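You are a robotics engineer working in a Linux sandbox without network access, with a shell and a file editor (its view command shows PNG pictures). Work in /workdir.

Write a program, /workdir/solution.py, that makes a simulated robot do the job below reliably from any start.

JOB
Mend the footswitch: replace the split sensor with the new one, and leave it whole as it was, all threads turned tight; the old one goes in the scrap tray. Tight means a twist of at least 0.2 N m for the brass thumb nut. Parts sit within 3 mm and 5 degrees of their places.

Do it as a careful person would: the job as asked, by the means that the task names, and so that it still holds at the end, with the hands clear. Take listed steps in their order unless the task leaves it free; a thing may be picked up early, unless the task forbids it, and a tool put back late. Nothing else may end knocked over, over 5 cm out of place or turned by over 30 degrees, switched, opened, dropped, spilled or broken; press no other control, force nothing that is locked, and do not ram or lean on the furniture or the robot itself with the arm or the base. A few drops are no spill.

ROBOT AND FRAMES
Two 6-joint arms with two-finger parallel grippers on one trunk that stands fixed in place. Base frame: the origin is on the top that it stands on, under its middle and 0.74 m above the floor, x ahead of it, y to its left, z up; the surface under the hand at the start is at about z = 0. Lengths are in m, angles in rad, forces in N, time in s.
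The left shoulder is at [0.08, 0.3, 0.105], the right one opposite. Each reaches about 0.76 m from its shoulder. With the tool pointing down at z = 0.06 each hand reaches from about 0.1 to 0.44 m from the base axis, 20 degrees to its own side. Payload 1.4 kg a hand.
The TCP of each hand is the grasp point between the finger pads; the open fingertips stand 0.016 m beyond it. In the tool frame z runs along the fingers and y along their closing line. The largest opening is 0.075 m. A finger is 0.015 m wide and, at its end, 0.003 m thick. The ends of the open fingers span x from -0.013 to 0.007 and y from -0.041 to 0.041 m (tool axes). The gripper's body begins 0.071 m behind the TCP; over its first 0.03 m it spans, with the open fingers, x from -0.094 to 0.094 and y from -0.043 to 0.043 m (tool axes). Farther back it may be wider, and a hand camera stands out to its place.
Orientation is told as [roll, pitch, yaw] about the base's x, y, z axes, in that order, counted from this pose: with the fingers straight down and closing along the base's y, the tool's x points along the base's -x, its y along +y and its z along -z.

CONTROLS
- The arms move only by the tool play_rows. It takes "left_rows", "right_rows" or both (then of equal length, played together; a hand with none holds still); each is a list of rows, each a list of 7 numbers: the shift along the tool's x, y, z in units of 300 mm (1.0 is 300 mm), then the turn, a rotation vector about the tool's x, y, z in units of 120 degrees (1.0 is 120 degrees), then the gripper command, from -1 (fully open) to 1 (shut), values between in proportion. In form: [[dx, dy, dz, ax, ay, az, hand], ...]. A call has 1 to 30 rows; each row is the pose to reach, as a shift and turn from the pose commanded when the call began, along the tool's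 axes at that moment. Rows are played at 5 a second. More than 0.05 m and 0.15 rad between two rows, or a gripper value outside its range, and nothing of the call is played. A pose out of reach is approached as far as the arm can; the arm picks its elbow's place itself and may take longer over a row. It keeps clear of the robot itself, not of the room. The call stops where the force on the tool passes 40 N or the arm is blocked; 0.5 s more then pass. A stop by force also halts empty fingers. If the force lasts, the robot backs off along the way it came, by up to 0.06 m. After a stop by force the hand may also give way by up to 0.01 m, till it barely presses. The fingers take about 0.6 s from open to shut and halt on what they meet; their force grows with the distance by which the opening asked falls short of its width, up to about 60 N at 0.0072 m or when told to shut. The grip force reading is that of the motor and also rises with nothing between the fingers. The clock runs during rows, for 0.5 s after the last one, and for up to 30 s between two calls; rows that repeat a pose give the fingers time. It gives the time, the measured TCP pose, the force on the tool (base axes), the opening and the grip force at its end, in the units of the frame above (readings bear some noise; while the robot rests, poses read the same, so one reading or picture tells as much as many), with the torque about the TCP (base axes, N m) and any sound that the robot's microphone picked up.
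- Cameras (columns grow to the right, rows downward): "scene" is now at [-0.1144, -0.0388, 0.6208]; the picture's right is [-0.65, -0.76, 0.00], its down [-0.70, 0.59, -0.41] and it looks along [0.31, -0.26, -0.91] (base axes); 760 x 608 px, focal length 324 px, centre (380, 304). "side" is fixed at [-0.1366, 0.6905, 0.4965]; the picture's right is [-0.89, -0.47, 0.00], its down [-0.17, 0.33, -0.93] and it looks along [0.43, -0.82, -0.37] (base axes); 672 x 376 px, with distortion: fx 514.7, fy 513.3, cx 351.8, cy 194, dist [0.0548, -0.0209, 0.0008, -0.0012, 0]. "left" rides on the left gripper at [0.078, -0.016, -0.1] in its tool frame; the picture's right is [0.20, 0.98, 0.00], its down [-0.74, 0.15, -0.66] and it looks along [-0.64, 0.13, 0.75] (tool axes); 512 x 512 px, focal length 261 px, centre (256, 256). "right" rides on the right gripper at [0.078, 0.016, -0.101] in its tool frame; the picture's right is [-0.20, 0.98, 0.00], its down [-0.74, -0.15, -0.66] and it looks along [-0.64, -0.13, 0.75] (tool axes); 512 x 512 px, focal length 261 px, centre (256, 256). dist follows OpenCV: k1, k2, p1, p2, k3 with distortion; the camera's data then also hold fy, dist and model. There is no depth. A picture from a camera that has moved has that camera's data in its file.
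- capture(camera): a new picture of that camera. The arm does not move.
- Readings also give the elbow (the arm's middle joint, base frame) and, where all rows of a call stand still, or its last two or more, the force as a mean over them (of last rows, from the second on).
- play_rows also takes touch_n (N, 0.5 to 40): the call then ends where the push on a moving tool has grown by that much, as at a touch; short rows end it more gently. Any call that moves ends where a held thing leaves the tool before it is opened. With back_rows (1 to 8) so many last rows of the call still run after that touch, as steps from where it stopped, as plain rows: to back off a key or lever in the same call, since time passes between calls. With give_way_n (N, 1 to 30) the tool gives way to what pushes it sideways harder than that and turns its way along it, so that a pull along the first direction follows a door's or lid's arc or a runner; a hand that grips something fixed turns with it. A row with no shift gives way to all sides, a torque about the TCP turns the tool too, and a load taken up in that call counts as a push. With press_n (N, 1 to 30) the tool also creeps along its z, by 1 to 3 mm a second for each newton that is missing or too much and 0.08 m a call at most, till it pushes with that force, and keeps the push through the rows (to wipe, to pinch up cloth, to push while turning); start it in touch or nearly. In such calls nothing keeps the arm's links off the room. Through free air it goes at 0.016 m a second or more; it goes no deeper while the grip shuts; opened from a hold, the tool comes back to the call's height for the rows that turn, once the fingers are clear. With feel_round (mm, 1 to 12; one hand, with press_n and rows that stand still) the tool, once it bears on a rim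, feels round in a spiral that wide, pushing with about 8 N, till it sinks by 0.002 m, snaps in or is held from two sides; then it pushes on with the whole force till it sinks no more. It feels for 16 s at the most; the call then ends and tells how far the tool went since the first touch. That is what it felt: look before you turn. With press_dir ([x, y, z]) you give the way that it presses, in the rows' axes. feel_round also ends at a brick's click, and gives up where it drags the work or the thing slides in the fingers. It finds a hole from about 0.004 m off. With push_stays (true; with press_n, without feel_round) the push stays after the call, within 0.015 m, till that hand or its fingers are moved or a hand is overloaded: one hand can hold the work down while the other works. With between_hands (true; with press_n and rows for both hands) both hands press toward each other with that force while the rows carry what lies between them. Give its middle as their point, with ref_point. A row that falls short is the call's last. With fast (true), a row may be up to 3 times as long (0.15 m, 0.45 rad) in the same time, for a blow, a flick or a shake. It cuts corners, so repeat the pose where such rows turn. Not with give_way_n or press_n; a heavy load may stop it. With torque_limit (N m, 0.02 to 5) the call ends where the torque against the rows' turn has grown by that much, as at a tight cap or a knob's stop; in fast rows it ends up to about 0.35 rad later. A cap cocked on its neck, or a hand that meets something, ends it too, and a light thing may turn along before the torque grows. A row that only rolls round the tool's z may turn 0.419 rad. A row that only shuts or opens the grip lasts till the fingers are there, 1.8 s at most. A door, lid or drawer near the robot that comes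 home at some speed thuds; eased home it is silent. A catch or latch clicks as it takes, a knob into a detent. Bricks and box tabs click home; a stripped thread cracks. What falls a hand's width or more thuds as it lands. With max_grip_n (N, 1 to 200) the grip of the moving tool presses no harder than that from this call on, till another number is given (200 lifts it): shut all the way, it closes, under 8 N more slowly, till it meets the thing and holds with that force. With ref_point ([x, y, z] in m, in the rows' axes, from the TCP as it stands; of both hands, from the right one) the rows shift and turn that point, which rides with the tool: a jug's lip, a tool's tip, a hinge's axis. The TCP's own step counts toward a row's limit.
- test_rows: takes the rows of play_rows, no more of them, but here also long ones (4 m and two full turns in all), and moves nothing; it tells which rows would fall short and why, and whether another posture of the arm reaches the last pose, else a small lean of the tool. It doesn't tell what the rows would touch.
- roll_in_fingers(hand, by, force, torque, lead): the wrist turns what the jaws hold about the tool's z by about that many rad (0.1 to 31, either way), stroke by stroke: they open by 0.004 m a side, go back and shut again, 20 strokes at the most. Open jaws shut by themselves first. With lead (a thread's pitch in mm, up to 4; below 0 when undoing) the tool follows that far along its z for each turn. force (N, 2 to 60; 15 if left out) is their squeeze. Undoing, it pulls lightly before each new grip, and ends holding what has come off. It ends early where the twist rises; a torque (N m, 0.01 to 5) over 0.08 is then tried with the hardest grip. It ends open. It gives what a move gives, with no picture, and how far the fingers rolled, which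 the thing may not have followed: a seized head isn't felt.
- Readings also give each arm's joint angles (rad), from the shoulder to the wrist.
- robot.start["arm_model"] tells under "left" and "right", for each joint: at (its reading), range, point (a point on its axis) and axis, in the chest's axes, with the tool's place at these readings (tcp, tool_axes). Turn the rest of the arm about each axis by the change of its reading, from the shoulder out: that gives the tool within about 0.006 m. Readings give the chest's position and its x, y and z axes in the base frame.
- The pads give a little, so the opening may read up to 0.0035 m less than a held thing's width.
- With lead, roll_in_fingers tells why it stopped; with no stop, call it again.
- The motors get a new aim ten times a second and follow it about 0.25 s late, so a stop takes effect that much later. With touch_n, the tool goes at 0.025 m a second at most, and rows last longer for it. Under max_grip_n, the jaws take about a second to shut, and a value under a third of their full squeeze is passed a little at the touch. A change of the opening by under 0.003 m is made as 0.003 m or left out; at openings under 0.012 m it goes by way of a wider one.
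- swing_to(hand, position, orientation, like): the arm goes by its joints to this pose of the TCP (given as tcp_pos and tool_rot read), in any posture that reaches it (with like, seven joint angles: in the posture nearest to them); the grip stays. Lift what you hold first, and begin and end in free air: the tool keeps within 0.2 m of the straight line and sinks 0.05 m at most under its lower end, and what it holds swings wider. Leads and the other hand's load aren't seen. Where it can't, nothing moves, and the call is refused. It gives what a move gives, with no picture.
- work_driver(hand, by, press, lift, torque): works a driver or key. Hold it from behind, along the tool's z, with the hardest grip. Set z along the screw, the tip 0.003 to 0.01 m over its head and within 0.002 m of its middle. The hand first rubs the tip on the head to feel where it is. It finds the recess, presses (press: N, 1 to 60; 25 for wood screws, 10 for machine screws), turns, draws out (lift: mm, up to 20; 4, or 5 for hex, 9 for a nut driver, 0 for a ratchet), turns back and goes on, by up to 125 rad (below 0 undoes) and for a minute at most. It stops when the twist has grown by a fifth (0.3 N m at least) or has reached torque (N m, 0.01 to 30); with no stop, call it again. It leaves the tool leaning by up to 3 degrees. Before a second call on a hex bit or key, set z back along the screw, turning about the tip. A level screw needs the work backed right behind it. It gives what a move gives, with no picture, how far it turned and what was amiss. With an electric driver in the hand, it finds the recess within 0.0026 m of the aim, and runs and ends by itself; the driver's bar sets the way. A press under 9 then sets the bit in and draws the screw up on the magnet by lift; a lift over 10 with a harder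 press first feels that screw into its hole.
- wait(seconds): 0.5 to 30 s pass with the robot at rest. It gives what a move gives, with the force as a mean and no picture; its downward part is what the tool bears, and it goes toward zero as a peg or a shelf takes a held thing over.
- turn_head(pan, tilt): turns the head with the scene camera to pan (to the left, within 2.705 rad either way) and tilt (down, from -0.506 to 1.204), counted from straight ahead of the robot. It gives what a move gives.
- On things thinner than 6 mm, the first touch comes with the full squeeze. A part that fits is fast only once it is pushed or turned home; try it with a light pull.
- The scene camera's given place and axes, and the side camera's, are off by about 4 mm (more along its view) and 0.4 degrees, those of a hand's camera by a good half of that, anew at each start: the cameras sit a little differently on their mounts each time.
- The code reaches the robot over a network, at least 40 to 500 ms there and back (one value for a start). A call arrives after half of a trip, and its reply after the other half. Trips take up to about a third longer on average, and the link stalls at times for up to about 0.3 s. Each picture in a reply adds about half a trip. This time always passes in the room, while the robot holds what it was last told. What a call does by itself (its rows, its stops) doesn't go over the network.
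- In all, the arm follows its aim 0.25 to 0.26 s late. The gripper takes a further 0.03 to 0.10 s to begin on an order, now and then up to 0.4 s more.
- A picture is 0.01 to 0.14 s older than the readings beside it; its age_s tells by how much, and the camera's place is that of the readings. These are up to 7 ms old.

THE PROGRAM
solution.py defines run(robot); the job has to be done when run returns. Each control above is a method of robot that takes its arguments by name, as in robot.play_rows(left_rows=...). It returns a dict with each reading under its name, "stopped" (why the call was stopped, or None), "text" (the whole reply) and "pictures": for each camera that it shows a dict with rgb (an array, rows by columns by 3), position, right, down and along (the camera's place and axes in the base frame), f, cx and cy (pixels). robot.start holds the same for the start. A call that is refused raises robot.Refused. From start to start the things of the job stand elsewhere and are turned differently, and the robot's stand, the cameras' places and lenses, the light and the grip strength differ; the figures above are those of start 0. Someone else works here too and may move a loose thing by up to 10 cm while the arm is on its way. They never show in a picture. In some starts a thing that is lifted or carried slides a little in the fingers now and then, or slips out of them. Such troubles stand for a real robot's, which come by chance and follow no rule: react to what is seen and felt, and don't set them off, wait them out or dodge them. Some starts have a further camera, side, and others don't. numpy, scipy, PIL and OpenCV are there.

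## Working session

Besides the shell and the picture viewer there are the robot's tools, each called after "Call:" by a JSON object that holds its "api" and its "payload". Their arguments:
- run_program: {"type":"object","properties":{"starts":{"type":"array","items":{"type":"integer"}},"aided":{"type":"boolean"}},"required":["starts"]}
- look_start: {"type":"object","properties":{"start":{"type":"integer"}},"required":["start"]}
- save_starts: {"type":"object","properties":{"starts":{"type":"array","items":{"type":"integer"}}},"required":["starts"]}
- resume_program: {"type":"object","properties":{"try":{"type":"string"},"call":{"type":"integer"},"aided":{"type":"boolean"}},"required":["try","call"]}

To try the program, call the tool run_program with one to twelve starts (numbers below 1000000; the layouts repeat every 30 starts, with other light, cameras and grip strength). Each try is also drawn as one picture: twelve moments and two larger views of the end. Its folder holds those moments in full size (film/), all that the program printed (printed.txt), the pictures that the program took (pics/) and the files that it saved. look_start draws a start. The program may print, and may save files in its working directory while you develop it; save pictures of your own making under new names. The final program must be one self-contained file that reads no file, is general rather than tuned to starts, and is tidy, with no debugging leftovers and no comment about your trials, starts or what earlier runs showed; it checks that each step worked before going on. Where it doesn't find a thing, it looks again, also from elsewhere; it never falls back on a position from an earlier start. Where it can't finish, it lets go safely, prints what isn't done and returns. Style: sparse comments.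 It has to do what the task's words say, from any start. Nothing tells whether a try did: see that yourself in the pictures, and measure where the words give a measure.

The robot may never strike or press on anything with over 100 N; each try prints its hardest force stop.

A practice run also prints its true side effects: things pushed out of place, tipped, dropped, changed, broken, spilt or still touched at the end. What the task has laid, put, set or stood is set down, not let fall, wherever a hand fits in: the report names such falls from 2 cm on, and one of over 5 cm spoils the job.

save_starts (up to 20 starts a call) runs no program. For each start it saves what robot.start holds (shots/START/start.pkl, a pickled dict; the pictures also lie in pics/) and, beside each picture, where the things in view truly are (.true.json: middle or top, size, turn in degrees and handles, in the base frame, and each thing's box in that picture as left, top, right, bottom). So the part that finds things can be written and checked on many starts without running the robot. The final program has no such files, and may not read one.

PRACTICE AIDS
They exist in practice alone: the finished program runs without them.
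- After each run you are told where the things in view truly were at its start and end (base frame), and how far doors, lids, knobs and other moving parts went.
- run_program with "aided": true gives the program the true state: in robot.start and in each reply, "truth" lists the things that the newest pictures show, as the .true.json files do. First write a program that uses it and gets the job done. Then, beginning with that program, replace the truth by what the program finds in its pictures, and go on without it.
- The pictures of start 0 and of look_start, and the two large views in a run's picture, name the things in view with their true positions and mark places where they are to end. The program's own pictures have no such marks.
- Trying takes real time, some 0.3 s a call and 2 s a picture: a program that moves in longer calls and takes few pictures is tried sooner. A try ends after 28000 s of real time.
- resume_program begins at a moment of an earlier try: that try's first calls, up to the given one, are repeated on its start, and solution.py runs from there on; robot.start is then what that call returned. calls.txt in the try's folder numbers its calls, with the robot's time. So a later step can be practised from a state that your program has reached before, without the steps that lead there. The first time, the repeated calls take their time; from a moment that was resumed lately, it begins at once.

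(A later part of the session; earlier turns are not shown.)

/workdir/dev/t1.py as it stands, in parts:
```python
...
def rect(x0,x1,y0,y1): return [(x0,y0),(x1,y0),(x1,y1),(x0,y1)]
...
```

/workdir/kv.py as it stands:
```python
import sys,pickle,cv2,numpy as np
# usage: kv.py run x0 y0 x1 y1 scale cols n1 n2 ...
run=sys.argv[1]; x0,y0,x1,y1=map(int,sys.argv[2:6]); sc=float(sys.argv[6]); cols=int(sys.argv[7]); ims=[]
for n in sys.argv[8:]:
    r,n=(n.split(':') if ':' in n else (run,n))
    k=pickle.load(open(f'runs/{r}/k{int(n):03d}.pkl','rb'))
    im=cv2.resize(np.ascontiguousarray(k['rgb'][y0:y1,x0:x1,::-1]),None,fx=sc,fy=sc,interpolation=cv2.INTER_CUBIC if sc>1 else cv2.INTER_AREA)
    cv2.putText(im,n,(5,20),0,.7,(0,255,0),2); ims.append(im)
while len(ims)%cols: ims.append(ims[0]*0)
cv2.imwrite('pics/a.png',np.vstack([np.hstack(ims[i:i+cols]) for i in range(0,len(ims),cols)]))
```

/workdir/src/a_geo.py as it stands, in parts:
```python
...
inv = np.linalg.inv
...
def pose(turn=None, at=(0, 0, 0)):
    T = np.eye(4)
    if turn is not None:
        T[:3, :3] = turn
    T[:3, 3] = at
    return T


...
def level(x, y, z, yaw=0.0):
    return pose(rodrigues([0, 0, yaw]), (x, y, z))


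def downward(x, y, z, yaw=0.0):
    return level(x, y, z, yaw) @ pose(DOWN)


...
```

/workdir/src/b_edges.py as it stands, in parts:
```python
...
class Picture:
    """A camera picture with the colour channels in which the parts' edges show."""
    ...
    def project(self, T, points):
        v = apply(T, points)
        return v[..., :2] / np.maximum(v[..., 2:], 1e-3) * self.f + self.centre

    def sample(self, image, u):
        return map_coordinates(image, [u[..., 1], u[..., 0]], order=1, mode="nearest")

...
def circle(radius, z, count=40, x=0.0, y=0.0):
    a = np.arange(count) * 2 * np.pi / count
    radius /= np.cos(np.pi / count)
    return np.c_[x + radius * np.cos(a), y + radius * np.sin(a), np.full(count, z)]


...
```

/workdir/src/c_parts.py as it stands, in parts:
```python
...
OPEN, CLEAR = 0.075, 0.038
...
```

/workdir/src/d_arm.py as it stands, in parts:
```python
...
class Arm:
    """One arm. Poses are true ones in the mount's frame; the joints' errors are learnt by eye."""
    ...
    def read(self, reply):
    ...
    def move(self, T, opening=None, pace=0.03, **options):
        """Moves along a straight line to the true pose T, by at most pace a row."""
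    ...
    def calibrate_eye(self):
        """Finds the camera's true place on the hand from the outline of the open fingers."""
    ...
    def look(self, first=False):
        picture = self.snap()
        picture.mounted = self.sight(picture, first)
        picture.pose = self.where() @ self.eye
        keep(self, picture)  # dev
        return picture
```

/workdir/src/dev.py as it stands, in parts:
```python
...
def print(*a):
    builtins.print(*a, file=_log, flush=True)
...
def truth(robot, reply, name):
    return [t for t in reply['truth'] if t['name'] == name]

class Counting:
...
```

Call:
{"api": "run_program", "payload": {"starts": [0], "aided": true}}

```text
start 0: the program ran to its end; ended at 192 s after 101 calls; force stops 0; side effects: sensor old is still touched; picture: runs/010_start0/film.png
truly, at the start (base frame, m): sensor middle [0.256, 0.031, 0.008], turned 166.0 degrees; red pressure bar middle [0.257, -0.29, 0.037], turned -90.0 degrees; brass thumb nut middle [0.257, -0.193, 0.039], turned -90.0 degrees; brass thumb nut middle [0.257, -0.387, 0.039], turned -90.0 degrees; split sensor middle [0.257, -0.29, 0.019], turned -90.0 degrees; scrap tray top [0.225, -0.55, 0.004], turned -101.0 degrees; yellow lead middle [0.344, 0.29, 0.003]; red lead middle [0.344, 0.36, 0.003]; green lead middle [0.344, 0.22, 0.003]; sensor mount middle [0.257, -0.29, 0.022], turned -90.0 degrees; teal t-shirt middle [0.53, -0.166, 0.046], its own corners (two of the hem, then the upper outer ends) [[0.629, -0.209, 0.002], [0.597, -0.19, 0.002], [0.627, -0.127, 0.031], [0.626, -0.14, 0.004]], the middle of its top edge [0.472, -0.145, 0.079], 13% lying open; yellow jack plug middle [0.217, 0.312, 0.007], turned -96.0 degrees; yellow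 jack plug middle [0.217, 0.268, 0.007], turned -114.0 degrees; red jack plug middle [0.217, 0.338, 0.007], turned -95.0 degrees; green jack plug middle [0.217, 0.242, 0.007], turned -111.0 degrees; red jack plug middle [0.217, 0.382, 0.007], turned -95.0 degrees
truly, at the end (base frame, m): sensor middle [0.256, 0.031, 0.008], turned 166.0 degrees; red pressure bar middle [0.334, -0.241, 0.01], turned -90.0 degrees; brass thumb nut middle [0.293, -0.179, 0.018], turned -54.0 degrees; brass thumb nut middle [0.296, -0.399, 0.018], turned 27.0 degrees; split sensor middle [0.226, -0.339, 0.063], turned -90.0 degrees; scrap tray top [0.225, -0.55, 0.004], turned -101.0 degrees; sensor mount middle [0.257, -0.29, 0.022], turned -90.0 degrees; yellow lead middle [0.344, 0.29, 0.003]; red lead middle [0.344, 0.36, 0.003]; green lead middle [0.344, 0.22, 0.003]; yellow jack plug middle [0.217, 0.312, 0.007], turned -96.0 degrees; yellow jack plug middle [0.217, 0.268, 0.007], turned -114.0 degrees; red jack plug middle [0.217, 0.338, 0.007], turned -95.0 degrees; green jack plug middle [0.217, 0.242, 0.007], turned -111.0 degrees; empty drink can middle [0.052, -0.47, 0.058], turned -15.0 degrees; red jack plug middle [0.217, 0.382, 0.007], turned -95.0 degrees
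```

```bash
cd /workdir; cut -c1-200 runs/010_start0/log.txt | grep -v '^  sight' 
```

```text
  2s play r 5  [14.1 0.9 129.5|-0.3 0.1 0.2] aim-q [-2. -5.  3.  5.  0.  2.] w75.0 F [1.8, 1.0, 1.3] M 0.01 G 0.0  
eye [-1.78 -0.36  1.05  0.45 -0.12 -0.63] 130 146
  pic 0
=== checkpoint survey call 3 sim 1.7 real 4
-1.647742039446408 2.6522579605535928
  6s play r 14  [-0.4 97.0 80.2|-0.0 -0.1 -94.2] aim-q [ 4. -7.  8. -6.  4.  7.] w38.1 F [1.8, -0.9, 1.1] M 0.0 G 0.1  
  pic 1
  7s play r 3  [-0.0 97.2 49.7|-0.3 -0.1 -94.3] aim-q [-6.  1.  8. -4. -5. -5.] w38.1 F [0.6, 1.5, 2.4] M 0.01 G 0.0  
  pic 2
  refine [0.3 96.9 32.3|0.0 0.0 0.0] 29 38
  13s play r 27 {'fast': True} [-0.7 96.8 51.2|0.1 0.0 -94.5] aim-q [ 5. -2.  3.  5. -1.  4.] w38.3 F [1.7, 0.6, -0.2] M -0.02 G 0.0  
  20s play r 27 {'fast': True} [0.2 97.0 51.9|-0.0 -0.0 -94.4] aim-q [ 5. -9.  9.  3. -0.  5.] w38.5 F [1.7, -0.1, -0.2] M 0.03 G 0.0  
  pic 3
  refine [0.3 96.9 33.3|0.0 0.0 0.0] 26 38
stroke 1 0.03336877287919783 0.033294895234194384
  26s play r 27 {'fast': True} [0.2 97.5 51.4|0.1 0.0 -94.3] aim-q [ 3. -9.  4. 10. -0.  6.] w37.6 F [2.0, -1.3, 1.0] M 0.01 G 0.2  
  32s play r 27 {'fast': True} [-0.3 96.3 52.6|-0.0 -0.2 -94.1] aim-q [ 7. -8.  6.  5. -2. 11.] w38.1 F [2.2, -0.5, -0.2] M 0.01 G 0.0  
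  39s play r 27 {'fast': True} [-0.5 98.2 53.3|-0.3 0.0 -94.4] aim-q [  1. -12.   8.   3.  -3.   1.] w38.1 F [0.0, -1.6, -0.9] M 0.02 G 0.0  
  45s play r 27 {'fast': True} [0.5 96.5 54.6|0.1 -0.4 -94.3] aim-q [  3. -10.  11.   2.  -2.   6.] w38.1 F [1.1, -1.0, -0.4] M 0.04 G 0.1  
  pic 4
  refine [0.1 96.9 36.1|0.0 0.0 0.0] 27 38
stroke 5 0.03610631863759349 0.03607072413777731
  51s play r 27 {'fast': True} [-0.6 98.6 56.1|-0.2 0.3 -94.3] aim-q [ 3. -8. 10.  0.  2.  5.] w38.5 F [1.6, 0.3, 0.8] M 0.01 G 0.1  
  58s play r 27 {'fast': True} [0.6 95.9 56.5|0.2 -0.4 -94.4] aim-q [ 5. -7. 10.  1. -3.  5.] w38.5 F [1.8, -0.3, -0.5] M 0.03 G 0.1  
  pic 5
  refine [0.3 96.9 37.6|0.0 0.0 0.0] 29 38
stroke 7 0.03747509151679132 0.037624263014518454
  64s play r 27 {'fast': True} [0.1 98.0 56.7|0.1 0.3 -94.3] aim-q [ 5. -6.  5.  8. -1.  7.] w37.6 F [1.7, -0.5, 0.5] M -0.01 G 0.2  
  pic 6
  refine [0.2 96.9 38.1|0.0 -0.0 0.0] 32 38
stroke 8 0.038159477956390235 0.03814682092192594
  71s play r 27 {'fast': True} [0.3 96.9 57.5|0.0 -0.4 -94.5] aim-q [ 1. -9. 10.  1. -2.  0.] w38.1 F [0.5, -0.6, 0.9] M 0.03 G 0.1  
  pic 7
  refine [0.3 96.9 38.3|0.0 0.0 0.0] 32 38
stroke 9 0.03884386439598915 0.03833056457149655
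  73s play r 6 {'fast': True} [1.7 97.6 57.4|0.2 -0.6 0.2] aim-q [ 5. 10. -8.  4. -5. -3.] w26.2 F [-1.5, -1.4, 0.1] M -0.05 G 19.1  
  pic 8
  74s play r 3  [1.0 95.7 63.5|-0.3 0.0 -0.1] aim-q [ -2. -13. -11.  12.  -0.   2.] w26.2 F [0.6, -0.3, -2.3] M 0.02 G 19.0  
  pic 9
  75s play r 2  [37.2 111.3 64.9|0.1 -0.1 -0.3] aim-q [ -3.   7. -12.  10.  -4.  -2.] w26.2 F [-1.7, -1.7, -1.5] M 0.0 G 18.8  
  76s play r 3  [36.8 111.7 31.1|-0.1 -0.0 0.4] aim-q [ 3.  4.  3.  3.  4. -1.] w26.2 F [0.9, -0.6, 3.2] M 0.02 G 18.8  
  pic 10
  77s play r 1  [36.7 110.9 30.9|-0.2 -0.2 -0.1] aim-q [ -0.  15.  11. -14.  -9.   3.] w26.2 F [-0.5, -1.3, 4.5] M -0.01 G 18.9  
  pic 11
  79s play r 1  [36.7 110.0 31.4|-0.2 -0.3 -0.1] aim-q [  1.  16.  11. -15.  -9.   5.] w38.3 F [0.2, 0.2, 0.4] M -0.01 G 0.0  
  80s play r 2  [38.1 111.6 78.5|-0.3 0.2 -0.0] aim-q [  5. -16.  -3.   5.   2.  -6.] w38.3 F [0.5, -0.4, -0.8] M 0.03 G 0.0  
  pic 12
=== checkpoint nut0 call 34 sim 79.9 real 148
-2.5676274236971723 1.7823725763028282
  84s play r 18  [4.6 -67.3 79.5|0.2 -0.3 -125.9] aim-q [-6. -7.  4.  5. -5.  8.] w38.3 F [1.6, 0.1, -0.3] M 0.03 G 0.0  
  85s play r 3  [-1.4 -97.9 80.2|0.2 -0.1 -147.4] aim-q [-1. -1.  4.  3. -3.  5.] w38.3 F [0.1, -0.4, 1.3] M -0.03 G 0.0  
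  pic 13
  87s play r 3  [-0.5 -97.6 49.8|-0.2 -0.1 -147.1] aim-q [ 4.  2.  8. -4.  5. -1.] w38.3 F [0.0, 0.0, 1.1] M -0.02 G 0.1  
  pic 14
  refine [0.0 -97.1 31.9|0.0 -0.0 0.0] 29 38
  93s play r 27 {'fast': True} [0.1 -96.2 49.9|0.0 -0.1 -147.2] aim-q [ 0. -7.  2.  8. -2. -1.] w37.8 F [1.2, -2.0, 0.6] M 0.04 G 0.0  
  100s play r 27 {'fast': True} [-0.7 -95.1 52.3|-0.1 0.2 -147.3] aim-q [ 3.  1.  2.  1. -1. -0.] w38.1 F [0.9, -2.2, 1.0] M 0.03 G 0.0  
  pic 15
  refine [-0.1 -97.0 33.3|0.0 -0.0 0.0] 26 39
stroke 1 0.03338468884290943 0.03332341754738689
  106s play r 27 {'fast': True} [-1.0 -97.0 51.8|-0.0 -0.4 -147.0] aim-q [ 4. -7.  5.  3. -1.  5.] w38.1 F [1.3, -1.3, 0.4] M 0.02 G 0.1  
  113s play r 27 {'fast': True} [0.5 -95.6 53.9|0.0 0.4 -147.1] aim-q [ 4. -2.  5.  4.  2.  4.] w38.1 F [-0.8, 0.1, 0.0] M 0.03 G 0.0  
  119s play r 27 {'fast': True} [-1.2 -97.1 53.3|0.1 -0.4 -147.1] aim-q [ 3. -5.  4.  3. -3.  3.] w37.6 F [0.5, -1.3, 0.1] M 0.04 G 0.1  
  126s play r 27 {'fast': True} [-0.3 -95.1 55.2|0.0 0.3 -146.9] aim-q [3. 1. 3. 3. 0. 6.] w38.5 F [2.4, -1.0, 0.9] M 0.03 G 0.1  
  pic 16
  refine [0.0 -97.1 36.1|0.0 -0.0 0.0] 34 38
stroke 5 0.036154066528728296 0.03613640763863963
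  132s play r 27 {'fast': True} [0.2 -98.1 55.1|0.2 -0.3 -147.3] aim-q [ 4. -8.  8.  6. -2.  0.] w38.5 F [-0.2, -0.9, 0.3] M 0.06 G 0.0  
  138s play r 27 {'fast': True} [0.3 -96.1 55.0|0.0 0.2 -147.0] aim-q [ 4. -6.  1. 10. -2.  6.] w38.5 F [0.7, -0.6, 0.2] M 0.05 G 0.1  
  pic 17
  refine [-0.0 -97.0 37.4|0.0 -0.0 0.0] 31 39
stroke 7 0.03753875537163773 0.03740927301138074
  145s play r 27 {'fast': True} [-1.1 -97.5 56.8|0.0 -0.4 -147.2] aim-q [ 5. -6.  8. -0. -1.  3.] w37.4 F [0.7, -0.7, 1.6] M 0.01 G 0.0  
  pic 18
  refine [-0.1 -97.0 38.2|0.0 -0.0 0.0] 29 39
stroke 8 0.03823109979309244 0.03817839181392394
  152s play r 27 {'fast': True} [0.7 -95.8 57.6|0.1 0.4 -147.2] aim-q [ 3. -2.  3.  7. -0.  2.] w37.8 F [1.3, -1.8, 0.6] M -0.01 G 0.1  
  pic 19
  refine [-0.0 -97.0 37.8|0.0 -0.0 0.0] 34 39
stroke 9 0.03892344421454716 0.03782492910231489
  154s play r 9 {'fast': True} [0.1 -96.4 57.6|-0.2 -0.0 -0.1] aim-q [  1.  -5.   6.  -3.   1. -11.] w26.0 F [-0.1, -1.9, -0.1] M -0.05 G 17.4  
  pic 20
  156s play r 3  [-0.0 -96.0 64.9|-0.2 0.2 0.2] aim-q [ -2.  -9. -11.   7.  -5.   2.] w26.0 F [0.3, -0.5, -1.8] M -0.01 G 17.3  
  pic 21
  157s play r 2  [36.5 -111.2 65.0|0.1 0.2 -0.0] aim-q [-6.  4. -9.  4. -5. -6.] w26.0 F [-3.1, 0.8, -0.8] M 0.01 G 17.3  
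  158s play r 3  [37.1 -111.0 32.6|-0.1 0.0 0.1] aim-q [ 2.  7.  5. -1.  3.  4.] w26.0 F [-0.4, -0.3, 0.9] M 0.0 G 17.3  
  pic 22
  159s play r 1  [37.2 -110.6 30.1|-0.1 -0.2 -0.1] aim-q [ -8.  14.   8.  -8.  -5. -10.] w26.0 F [0.7, 1.5, 5.7] M -0.01 G 16.8  
  pic 23
  160s play r 1  [37.5 -109.2 30.4|0.1 -0.1 0.2] aim-q [ -9.  13.  10. -12.  -4.  -9.] w37.8 F [0.5, 0.3, -0.2] M -0.02 G 0.0  
  161s play r 2  [36.6 -112.5 79.3|-0.3 0.1 -0.3] aim-q [-5. -8. -9.  7. -1.  1.] w37.8 F [2.0, -0.3, 0.6] M 0.05 G 0.1  
  pic 24
=== checkpoint nut1 call 66 sim 161.2 real 297
  163s play r 5  [-2.1 2.3 119.8|0.2 -0.1 0.1] aim-q [ -3.   3. -16.   6.  -2.   0.] w74.8 F [0.8, 0.1, -0.3] M 0.05 G 0.0  
  pic 25
  166s play r 13  [0.7 21.0 99.2|-0.0 0.1 -89.8] aim-q [  2. -11.   6.  -0.  -3.   5.] w30.4 F [2.2, -0.9, 1.6] M 0.02 G 0.0  
  pic 26
  167s play r 2  [-0.3 -1.2 64.7|-0.1 0.0 -89.9] aim-q [ 1.  5.  7. -4.  5.  2.] w30.4 F [-0.6, -0.3, 0.9] M -0.02 G 0.1  
  pic 27
=== checkpoint overbar call 72 sim 167.3 real 308
  168s play r 2  [-0.4 0.3 49.8|-0.3 0.1 -90.2] aim-q [-0.  3.  9. -8. -4.  2.] w30.4 F [-1.0, -0.5, 1.4] M 0.02 G 0.1  
  pic 28
  170s play r 1  [-0.4 0.3 49.0|-0.4 -0.0 -90.2] aim-q [-3.  2.  7. -6. -6.  0.] w11.4 F [1.4, -0.2, 1.5] M 0.05 G 38.4  
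  pic 29
  172s play r 7  [-1.3 -1.2 69.9|-0.3 -0.2 -89.9] aim-q [ -2.  -8. -14.   8.   0.  -0.] w11.4 F [0.9, -0.2, -1.6] M -0.01 G 38.4  
  pic 30
  173s play r 5  [78.7 51.7 68.7|-0.3 -0.0 -90.1] aim-q [ -1.   4. -17.   4.  -5.  -2.] w11.4 F [-1.5, -0.7, -2.5] M 0.02 G 38.0  
  pic 31
  175s play r 4  [77.6 48.3 24.4|-0.4 -0.5 -90.3] aim-q [-5.  6. -1. -3. -3. -9.] w11.4 F [0.1, 0.9, 1.0] M -0.02 G 38.3  
  pic 32
  176s play r 1  [78.6 49.9 22.2|-0.2 0.1 -90.0] aim-q [-5.  9.  5. -8. -4. -5.] w11.4 F [0.9, 2.3, 3.0] M 0.0 G 38.3  
  pic 33
  177s play r 1  [77.9 49.8 22.0|-0.4 0.1 -90.0] aim-q [-2.  8.  6. -9. -2. -3.] w29.5 F [-0.7, 1.3, 1.2] M 0.03 G 0.0  
  178s play r 3  [80.4 51.0 91.0|-0.3 -0.1 -89.8] aim-q [  1. -14.   5.  -7.   4.   5.] w29.5 F [-0.3, 0.5, -0.8] M 0.04 G 0.0  
  pic 34
  181s play r 13  [19.3 0.5 119.6|-0.3 0.6 0.4] aim-q [ -1. -14.  10.  -3.   0.  -5.] w75.0 F [1.4, -0.7, -0.7] M -0.04 G 0.0  
  pic 35
  185s play r 14  [0.3 29.2 80.3|0.2 -0.1 -90.1] aim-q [ 8. -4.  7. -3.  2.  6.] w40.0 F [2.5, -1.2, 0.7] M 0.01 G 0.1  
  pic 36
  186s play r 2  [-0.1 1.9 50.4|-0.1 -0.1 -90.0] aim-q [-17.   8.   8.  -7.  -3. -16.] w40.0 F [0.6, 0.0, 1.1] M 0.01 G 0.1  
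  pic 37
=== checkpoint overold call 93 sim 185.9 real 345
  187s play r 3  [0.1 1.5 31.0|-0.3 0.1 -90.0] aim-q [-1.  2. 10. -7. -3. -1.] w40.0 F [-0.4, -0.1, 0.7] M -0.01 G 0.0  
  pic 38
  188s play r 1  [0.5 1.4 29.7|-0.3 0.2 -90.2] aim-q [-2. -1.  8. -1. -3. -3.] w18.7 F [1.3, -1.7, 1.2] M 0.03 G 22.5  
  pic 39
  191s play r 8  [-1.3 -1.0 58.5|-0.4 -0.3 -90.0] aim-q [ -5.  -9. -11.   4.  -1.  -5.] w18.7 F [0.8, 0.4, -1.3] M -0.04 G 22.1  
  pic 40
  192s play r 2  [-30.6 -48.4 73.9|-0.2 -0.0 -90.0] aim-q [-13.  -5. -13.   5.  -7. -14.] w18.7 F [0.6, 1.0, -1.8] M -0.01 G 22.3  
  pic 41
=== checkpoint oldup call 101 sim 191.7 real 358
```

```bash
cd /workdir; python3 kv.py 010_start0 0 0 512 380 1.3 3 25 26 27 29 30 33 35 36 37 39 40 41
```

```text
(no output)
```

View /workdir/pics/a.png

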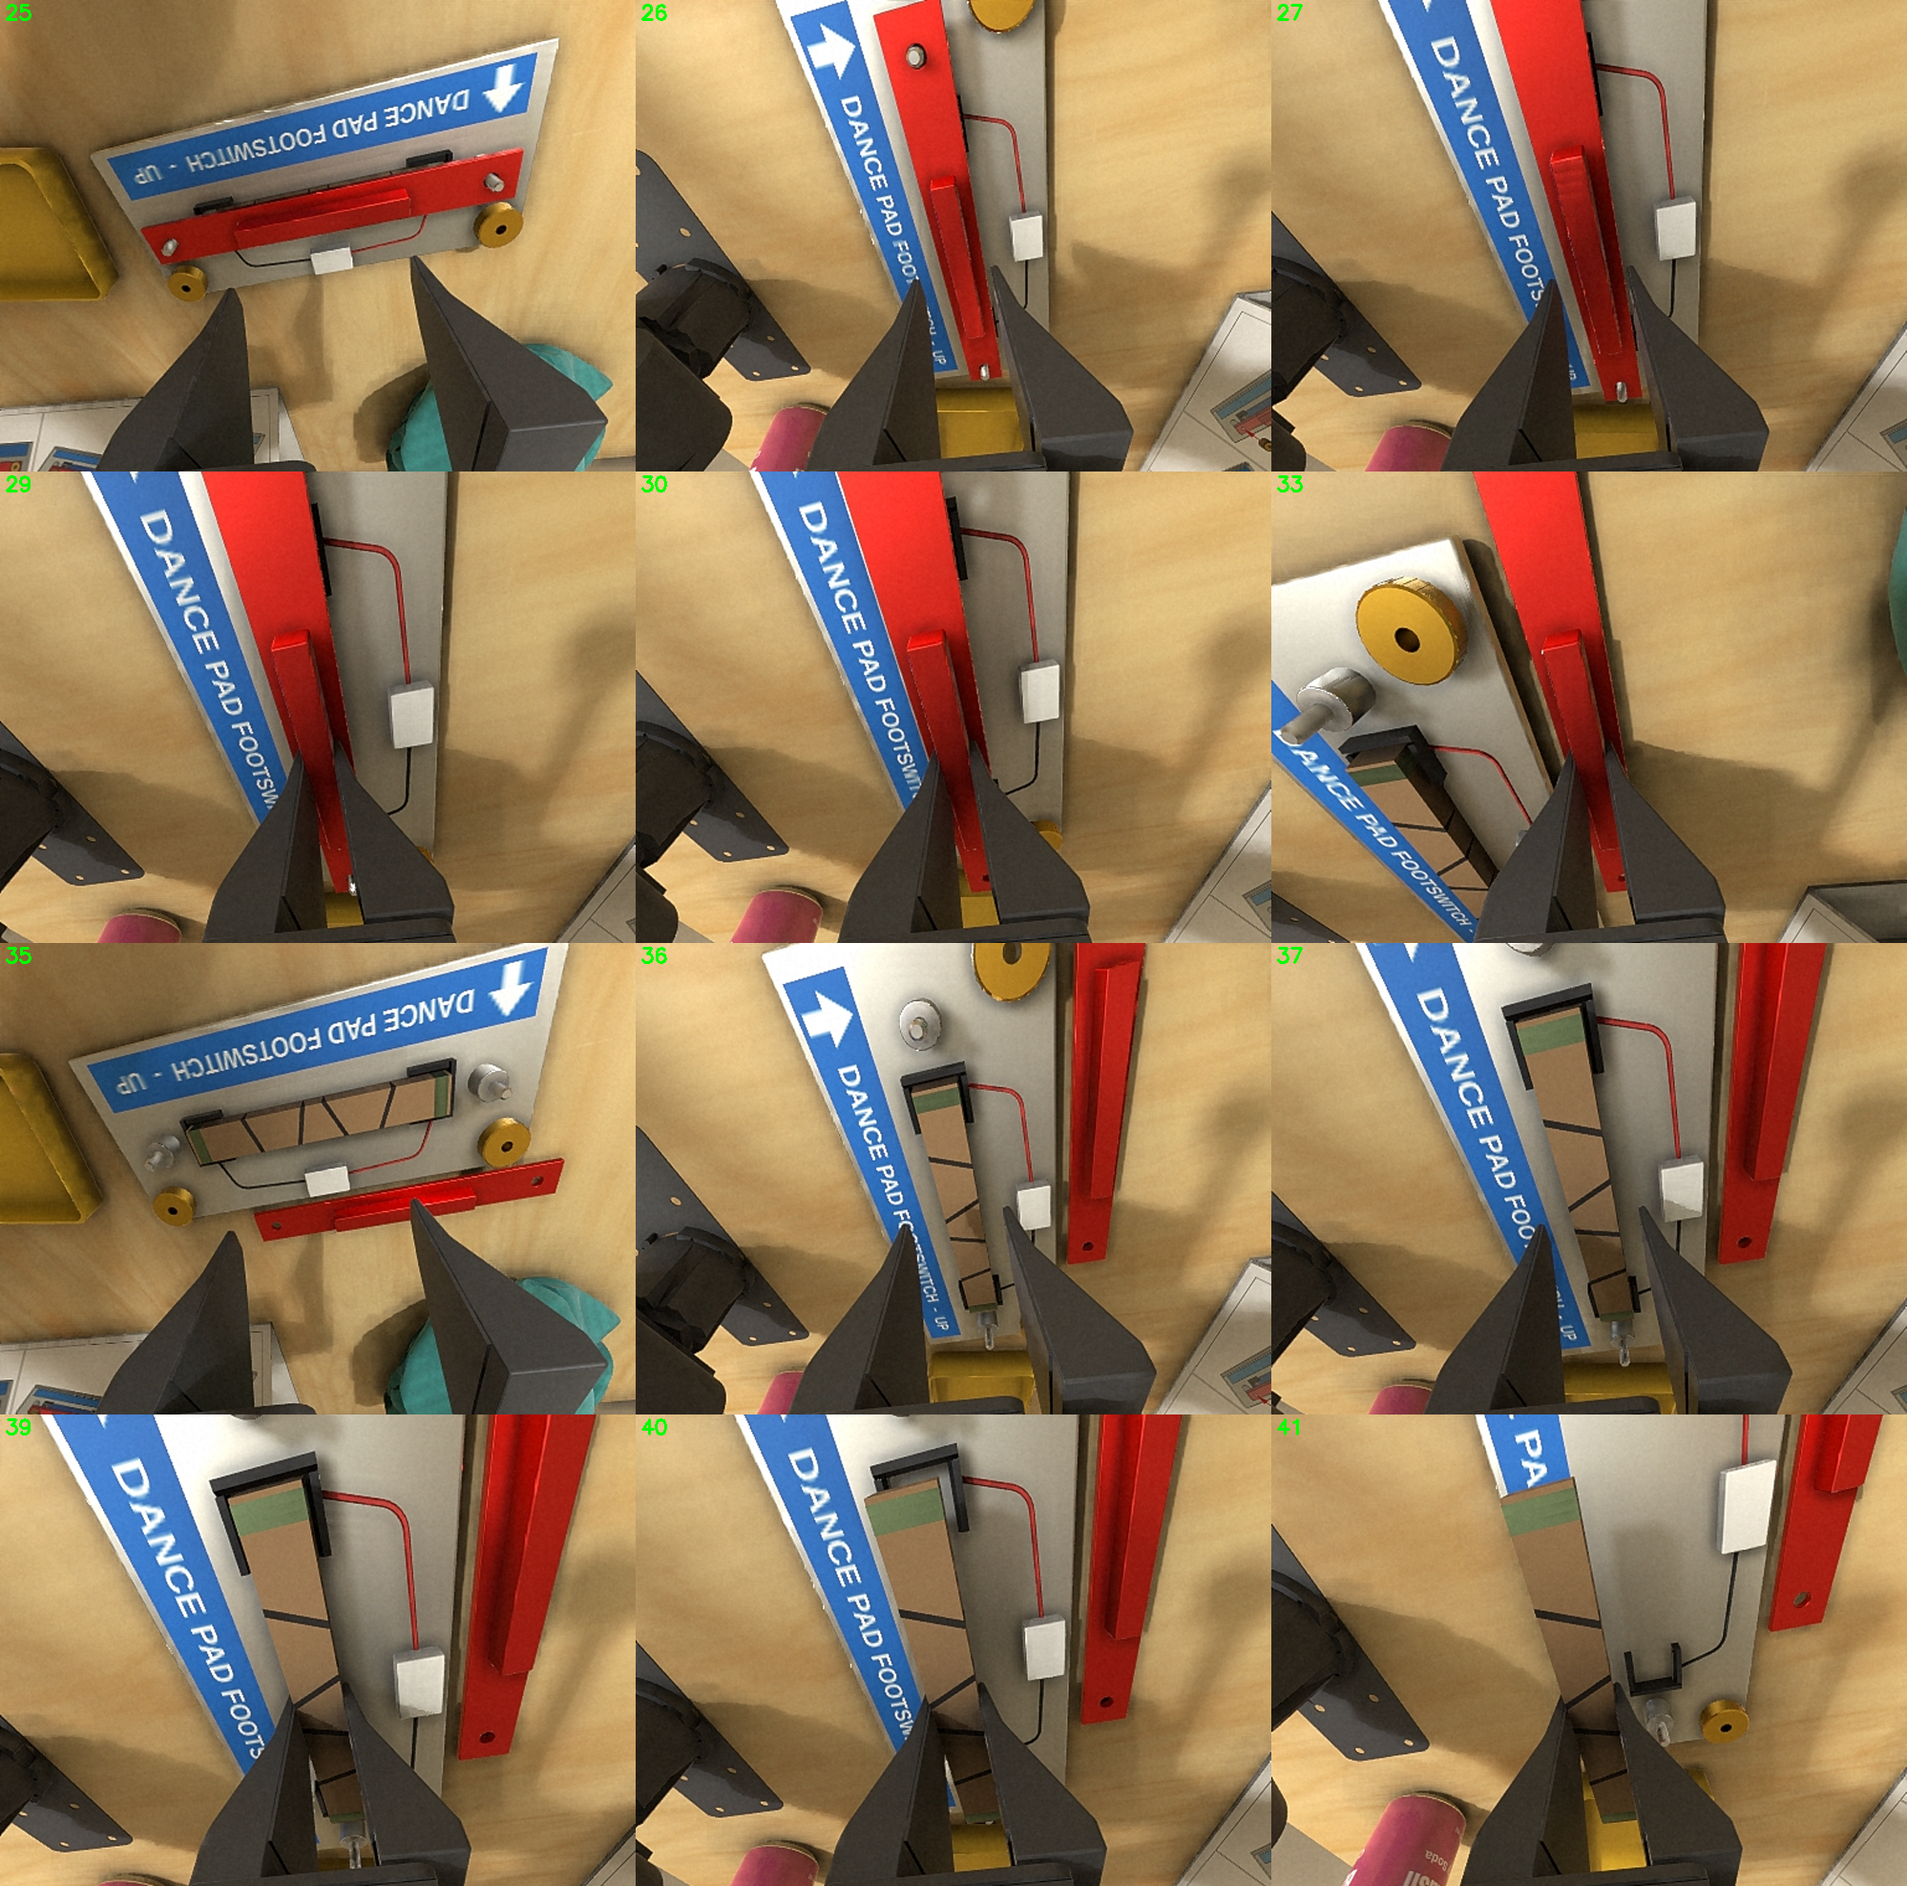

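```bash
cd /workdir; cat > rect.py <<'E'
import sys,pickle,cv2,numpy as np
# usage: rect.py run:n,z,x0,x1,y0,y1 ...  (mm) rectified top view; x to the right, y up
ims=[]
for a in sys.argv[1:]:
    rn,z,x0,x1,y0,y1=a.split(','); r,n=rn.split(':'); z,x0,x1,y0,y1=map(float,(z,x0,x1,y0,y1))
    k=pickle.load(open(f'runs/{r}/k{int(n):03d}.pkl','rb'))
    S=600/max(x1-x0,y1-y0)
    X,Y=np.meshgrid(x0+np.arange(600)/S,y1-np.arange(600)/S)
    P=np.stack([X,Y,X*0+z],-1)/1000; T=np.linalg.inv(k['pose']); v=P@T[:3,:3].T+T[:3,3]
    f=k.get('f',261.0); u=(v[...,:2]/v[...,2:]*f+255.5).astype(np.float32)
    im=cv2.remap(np.ascontiguousarray(k['rgb'][...,::-1]),u[...,0],u[...,1],cv2.INTER_CUBIC)
    im=(255*(im/255.)**0.7).astype(np.uint8)
    for x in range(int(np.ceil(x0/5))*5,int(x1)+1,5):
        for y in range(int(np.ceil(y0/5))*5,int(y1)+1,5):
            cv2.circle(im,(int((x-x0)*S),int((y1-y)*S)),1,(255,255,0),-1)
        if x%10==0: cv2.putText(im,str(x),(int((x-x0)*S)-8,595),0,.4,(255,0,0),1)
    for y in range(int(np.ceil(y0/10))*10,int(y1)+1,10): cv2.putText(im,str(y),(0,int((y1-y)*S)+4),0,.4,(255,0,0),1)
    cv2.putText(im,f'{n} z{z}',(40,20),0,.6,(0,255,0),2); ims.append(im)
cols=min(3,len(ims))
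while len(ims)%cols: ims.append(ims[0]*0)
cv2.imwrite('pics/a.png',np.vstack([np.hstack(ims[i:i+cols]) for i in range(0,len(ims),cols)]))
E
python3 -c "
import json,glob
print([json.load(open(f))['f'] for f in sorted(glob.glob('shots/*/pics/000_right.json'))][:8])
print(open('runs/010_start0/pics/'+sorted(__import__('os').listdir('runs/010_start0/pics'))[0].replace('.png','.json')).read()[:600])"
R=010_start0; python3 rect.py $R:39,19,-25,25,45,95 $R:40,19,-25,25,45,95 $R:37,19,-25,25,45,95 $R:36,27,-25,25,70,120 $R:26,32,-25,25,70,120 $R:41,19,-25,25,-95,-45
```

```text
[261.1, 261.1, 261.1, 261.1, 261.1, 261.1, 261.1, 261.1]
{"position": [0.3206, 0.2801, 0.2176], "right": [-0.2028, 0.9792, -0.0038], "down": [0.7484, 0.1575, 0.6443], "along": [0.6315, 0.1278, -0.7648], "f": 261.1, "cx": 256.0, "cy": 256.0, "age_s": 0.041}
```

View /workdir/pics/a.png

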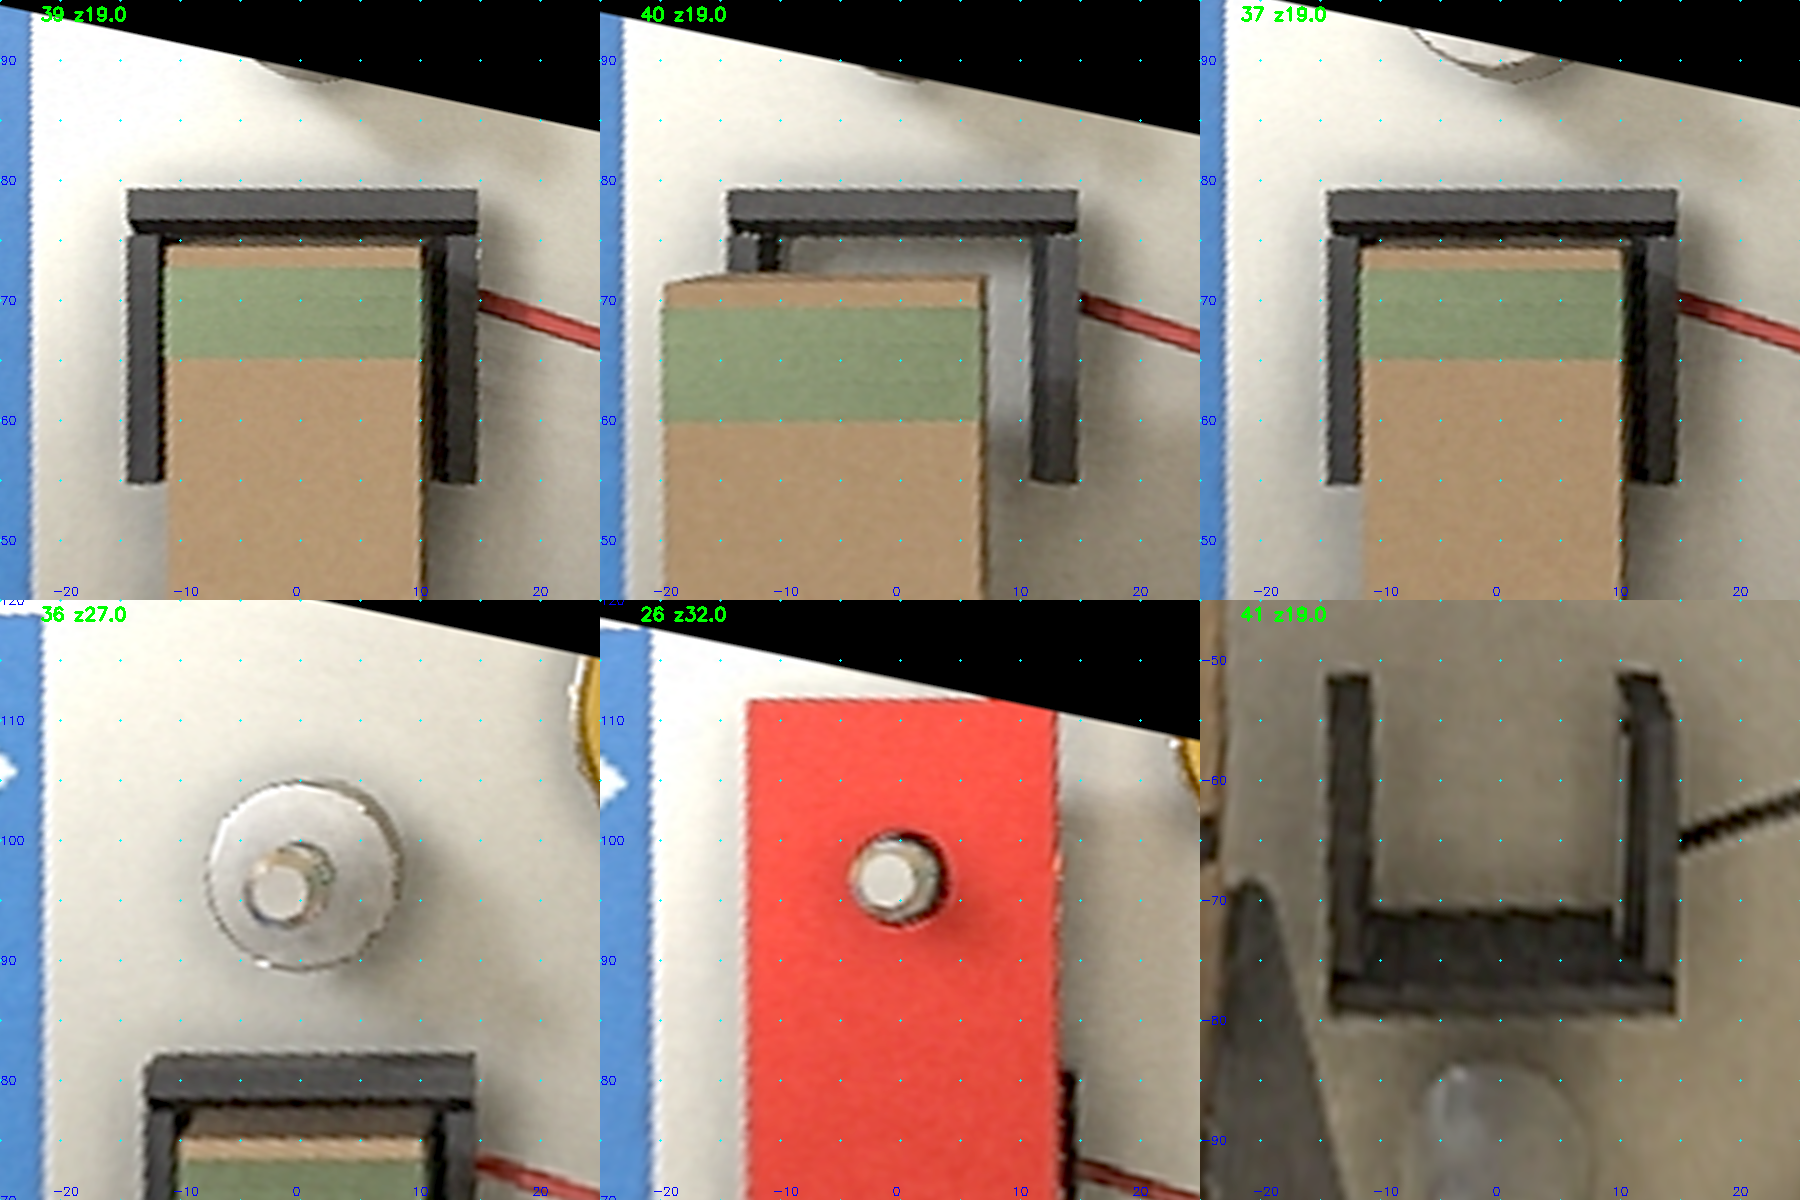

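```bash
cd /workdir; ls shots/0 shots/0/pics; cat > dev/col.py <<'E'
import sys,pickle,json,numpy as np,cv2
exec(open('src/a_geo.py').read()); exec(open('src/b_edges.py').read())
np.set_printoptions(precision=2,suppress=True,linewidth=200)
for s in range(30):
    st=pickle.load(open(f'shots/{s}/start.pkl','rb'))
    tr=json.load(open(f'shots/{s}/pics/000_scene.true.json'))
    tr=tr if isinstance(tr,list) else tr['things']
    g=lambda n:[t for t in tr if t['name']==n]
    p=Picture(st['pictures']['scene']); V=inv(p.pose)
    def col(P):
        u=p.project(V,np.array(P,float).reshape(-1,3)); c=np.stack([p.sample(c,u) for c in p.planes],-1); return np.median(c,0)
    m=g('sensor mount')
    if not m: print(s,'no mount'); continue
    m=np.array(m[0]['centre'])*[1,1,0]
    out={'wood':col([m+[x,y,0] for x in (-.03,0,.03,.06,.09) for y in np.linspace(.15,.4,9)])}
    if g('sensor'): out['sens']=col(np.array(g('sensor')[0]['centre'])+[0,0,.006])
    out['bar']=col([m+[0,y,.036] for y in (.06,.07,.04)])
    out['nut']=col([m+[x,.097+y,.044] for x in (-.006,.006) for y in (-.006,.006)])
    out['lab']=col([m+[x,y,.011] for x in (-.03,-.046) for y in np.linspace(0,.09,8)])
    h=np.median(np.asarray(st['pictures']['left']['rgb'])[:200].reshape(-1,3),0);h2=np.median(np.asarray(st['pictures']['right']['rgb'])[:100].reshape(-1,3),0)
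    out['L']=h; out['R']=h2
    print(s,' '.join('%s %3d %.2f %.2f|'%(k,c[0],c[1]/c[0],c[2]/c[0]) for k,c in out.items()), st['head pan, tilt'], np.round(p.pose[:3,3],2), 'side' in st['pictures'])
E
python3 dev/col.py
```

```text
shots/0:
pics
start.pkl

shots/0/pics:
000_left.json
000_left.png
000_left.true.json
000_right.json
000_right.png
000_right.true.json
000_scene.json
000_scene.png
000_scene.true.json
000_side.json
000_side.png
000_side.true.json
0 wood 151 0.85 0.56| sens  40 1.98 3.67| bar  87 0.12 0.07| nut  83 0.65 0.16| lab  51 1.43 2.20| L 193 0.82 0.52| R 195 0.84 0.56| [-0.705, 1.152] [-0.11 -0.04  0.62] True
1 wood 154 0.79 0.48| sens  37 1.91 3.26| bar  80 0.13 0.06| nut  87 0.76 0.23| lab  46 1.44 1.92| L 149 0.81 0.47| R 167 0.81 0.51| [-0.742, 0.913] [-0.1  -0.05  0.64] True
2 wood 148 0.82 0.51| sens  46 1.62 2.46| bar  86 0.15 0.08| nut  85 0.74 0.33| lab  30 2.00 2.96| L 149 0.82 0.48| R 128 0.84 0.52| [-0.374, 1.094] [-0.1  -0.02  0.62] True
3 wood 186 0.81 0.48| sens  51 1.83 3.05| bar  97 0.21 0.11| nut 109 0.80 0.35| lab  93 1.00 1.09| L 192 0.78 0.46| R 159 0.78 0.45| [-0.621, 1.059] [-0.11 -0.04  0.63] True
4 wood 165 0.84 0.53| sens  46 1.90 3.26| bar  96 0.12 0.07| nut  93 0.71 0.21| lab  30 2.30 3.81| L 174 0.81 0.49| R 150 0.80 0.52| [-0.384, 1.037] [-0.1  -0.03  0.63] True
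5 wood 141 0.78 0.45| sens  36 1.83 2.99| bar  79 0.11 0.05| nut  86 0.67 0.16| lab  23 2.08 3.22| L 183 0.76 0.43| R 123 0.77 0.46| [-0.513, 1.059] [-0.1  -0.03  0.63] True
6 wood 148 0.79 0.48| sens  37 1.88 3.27| bar  81 0.09 0.07| nut  88 0.71 0.19| lab  53 1.30 1.69| L 158 0.79 0.46| R 139 0.78 0.48| [-0.536, 1.079] [-0.1  -0.03  0.63] True
7 wood 146 0.77 0.44| sens  45 1.56 2.38| bar  83 0.09 0.04| nut  80 0.67 0.15| lab  70 1.19 1.38| L 174 0.80 0.47| R 133 0.77 0.47| [-0.496, 0.902] [-0.09 -0.04  0.64] True
8 wood 140 0.80 0.46| sens  40 1.63 2.54| bar  67 0.10 0.02| nut  72 0.61 0.09| lab  33 1.84 2.67| L 140 0.79 0.44| R 115 0.63 0.58| [-0.67, 1.054] [-0.11 -0.04  0.63] True
9 wood 190 0.80 0.48| sens  52 1.80 2.95| bar 104 0.11 0.05| nut 105 0.66 0.13| lab  27 2.18 3.23| L 173 0.83 0.51| R 155 0.83 0.50| [-0.508, 1.175] [-0.11 -0.03  0.62] True
10 wood 146 0.76 0.45| sens  39 1.80 3.02| bar  83 0.12 0.06| nut  85 0.62 0.19| lab  51 1.45 1.86| L 135 0.75 0.42| R 133 0.77 0.50| [-0.44, 1.047] [-0.1  -0.03  0.63] True
11 wood  91 0.85 0.63| sens  36 1.80 3.08| bar  87 0.12 0.06| nut  85 0.68 0.17| lab  38 1.59 2.32| L 182 0.79 0.49| R 123 0.78 0.35| [0.077, 1.194] [-0.1   0.    0.62] True
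12 wood 146 0.80 0.48| sens  40 1.86 3.10| bar  88 0.12 0.06| nut  82 0.74 0.24| lab  24 2.35 3.80| L 176 0.78 0.44| R 122 0.81 0.51| [-0.316, 1.019] [-0.09 -0.02  0.63] True
13 wood 145 0.81 0.46| sens  38 1.93 3.12| bar  86 0.13 0.05| nut  84 0.70 0.12| lab  23 2.57 4.01| L 182 0.77 0.43| R 150 0.82 0.50| [-0.426, 0.956] [-0.09 -0.03  0.63] True
14 wood 150 0.78 0.45| sens  41 1.77 2.88| bar  89 0.11 0.04| nut  73 0.61 0.09| lab  60 1.18 1.48| L 137 0.83 0.47| R 152 0.76 0.43| [-0.379, 0.78] [-0.08 -0.03  0.65] True
15 wood 118 0.78 0.50| sens  46 1.59 2.36| bar 107 0.15 0.07| nut  88 0.66 0.11| lab  96 1.11 1.13| L 142 0.77 0.45| R 152 0.75 0.43| [0.209, 0.93] [-0.09  0.02  0.64] True
16 wood 139 0.85 0.54| sens  35 2.04 3.67| bar  82 0.14 0.07| nut  83 0.77 0.37| lab  43 1.50 2.20| L 207 0.77 0.47| R 157 0.83 0.57| [-0.349, 1.042] [-0.1  -0.02  0.63] True
17 wood 178 0.80 0.47| sens  53 1.63 2.59| bar 100 0.16 0.06| nut  93 0.68 0.25| lab  74 1.12 1.33| L 203 0.80 0.47| R 194 0.83 0.49| [-0.354, 0.955] [-0.09 -0.03  0.63] True
18 wood 183 0.82 0.48| sens 134 0.89 0.68| bar 121 0.13 0.06| nut 110 0.78 0.35| lab  99 1.17 1.38| L 171 0.84 0.51| R 143 0.80 0.38| [0.152, 1.107] [-0.1   0.01  0.62] True
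19 wood 141 0.79 0.46| sens  34 1.95 3.22| bar  81 0.14 0.07| nut  82 0.72 0.15| lab  29 1.91 2.82| L 168 0.78 0.45| R 143 0.80 0.47| [-0.496, 1.112] [-0.1  -0.03  0.62] True
20 wood 163 0.80 0.49| sens  45 1.83 3.06| bar  79 0.16 0.05| nut 102 0.79 0.34| lab  78 1.08 1.12| L 160 0.81 0.47| R 144 0.78 0.46| [-0.59, 1.047] [-0.1  -0.04  0.63] True
21 wood 182 0.82 0.52| sens  55 1.75 2.97| bar 105 0.11 0.05| nut  96 0.70 0.18| lab  59 1.44 2.07| L 204 0.79 0.49| R 149 0.83 0.51| [-0.684, 1.031] [-0.11 -0.04  0.63] True
22 wood 156 0.77 0.46| sens  40 1.85 3.09| bar  91 0.11 0.05| nut  82 0.66 0.09| lab  24 2.49 4.03| L 167 0.83 0.51| R 133 0.81 0.50| [-0.716, 1.122] [-0.11 -0.04  0.62] True
23 wood 107 0.85 0.62| sens  44 1.79 2.95| bar  98 0.14 0.05| nut  89 0.74 0.27| lab  52 1.41 1.91| L 136 0.84 0.51| R 136 0.77 0.45| [0.045, 1.105] [-0.1   0.    0.62] True
24 wood 161 0.83 0.50| sens  42 1.96 3.32| bar  88 0.11 0.04| nut  84 0.72 0.15| lab  19 2.52 3.72| L 163 0.82 0.49| R 123 0.85 0.55| [-0.377, 1.129] [-0.1  -0.02  0.62] True
25 wood 149 0.82 0.48| sens  40 1.91 3.16| bar  85 0.12 0.05| nut  75 0.69 0.12| lab  39 1.65 2.39| L 176 0.84 0.51| R 129 0.80 0.50| [-0.435, 1.103] [-0.1  -0.03  0.62] True
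26 wood 176 0.85 0.51| sens 129 0.88 0.66| bar 127 0.17 0.09| nut 121 0.70 0.16| lab  37 2.27 3.60| L 188 0.81 0.49| R 149 0.80 0.46| [0.082, 1.126] [-0.1   0.01  0.62] True
27 wood 141 0.78 0.45| sens  35 1.89 3.10| bar  82 0.12 0.04| nut  80 0.70 0.14| lab  25 2.16 3.16| L 158 0.79 0.46| R 138 0.79 0.46| [-0.771, 1.031] [-0.11 -0.05  0.63] True
28 wood 172 0.82 0.49| sens  46 1.82 3.10| bar  97 0.15 0.06| nut  93 0.70 0.19| lab 105 0.94 0.88| L 211 0.80 0.48| R 176 0.80 0.45| [-0.632, 1.103] [-0.11 -0.04  0.62] True
29 wood 129 0.85 0.55| sens 108 0.85 0.63| bar 103 0.13 0.04| nut  92 0.69 0.14| lab  55 1.46 1.83| L 171 0.80 0.46| R 134 0.78 0.34| [0.099, 1.066] [-0.09  0.01  0.63] True
```

```bash
cd /workdir; cat > src/x5.py <<'E'

class Job: pass
def run(robot):
    robot = Counting(robot)
    m = truth(robot, robot.start, 'sensor mount')[0]['centre']
    s = truth(robot, robot.start, 'sensor')[0]; t = truth(robot, robot.start, 'scrap tray')[0]
    arm = Arm(robot, 'right', level(m[0], m[1], 0))
    arm.move(downward(0.015, 0, 0.13)); arm.calibrate_eye(); arm.look(True)
    arm.move(downward(0, 0, 0.10, -1.5)); arm.look(True)
    arm.move(downward(0, 0, 0.10, 1.5)); arm.look(True)
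    print(s, t)
    ty = t['top'][1] - m[1]; tx = t['top'][0] - m[0]
    arm.move(downward(0, -0.15, 0.12, -1.5)); arm.look()
    arm.move(downward(tx, ty, 0.12, -1.75)); arm.look()
    arm.move(downward(tx + 0.03, ty, 0.13, 0)); arm.look()
    arm.move(downward(0, 0.1, 0.12, 0)); arm.look()
    sx, sy = s['centre'][0] - m[0], s['centre'][1] - m[1]; a = np.radians(s['yaw'] if 'yaw' in s else s['turn']) - np.pi
    arm.move(downward(sx, sy, 0.10, a), 0.045); arm.look()
    arm.move(downward(sx, sy, 0.05, a)); arm.look()
    arm.move(downward(sx, sy, 0.10, a + 1.57), OPEN); arm.look()
    arm.move(downward(sx, sy, 0.07, a + 3.0), OPEN); arm.look()
    for pan, tilt in ((0, 1.0), (-0.7, 0.9), (0.7, 0.9)):
        r = robot.turn_head(pan=pan, tilt=tilt); print(r['text'], list(r['pictures']))
        r = robot.capture(camera='scene')
E
python3 -c "
import json;print([t for t in json.load(open('shots/0/pics/000_scene.true.json')) if t['name'] in ('sensor','scrap tray')])"
cat src/a_geo.py src/b_edges.py src/c_parts.py src/d_arm.py src/dev.py src/x5.py > solution.py
```

```text
Traceback (most recent call last):
  File "<string>", line 2, in <module>
    import json;print([t for t in json.load(open('shots/0/pics/000_scene.true.json')) if t['name'] in ('sensor','scrap tray')])
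                                                                                         ~^^^^^^^^
TypeError: string indices must be integers, not 'str'
```

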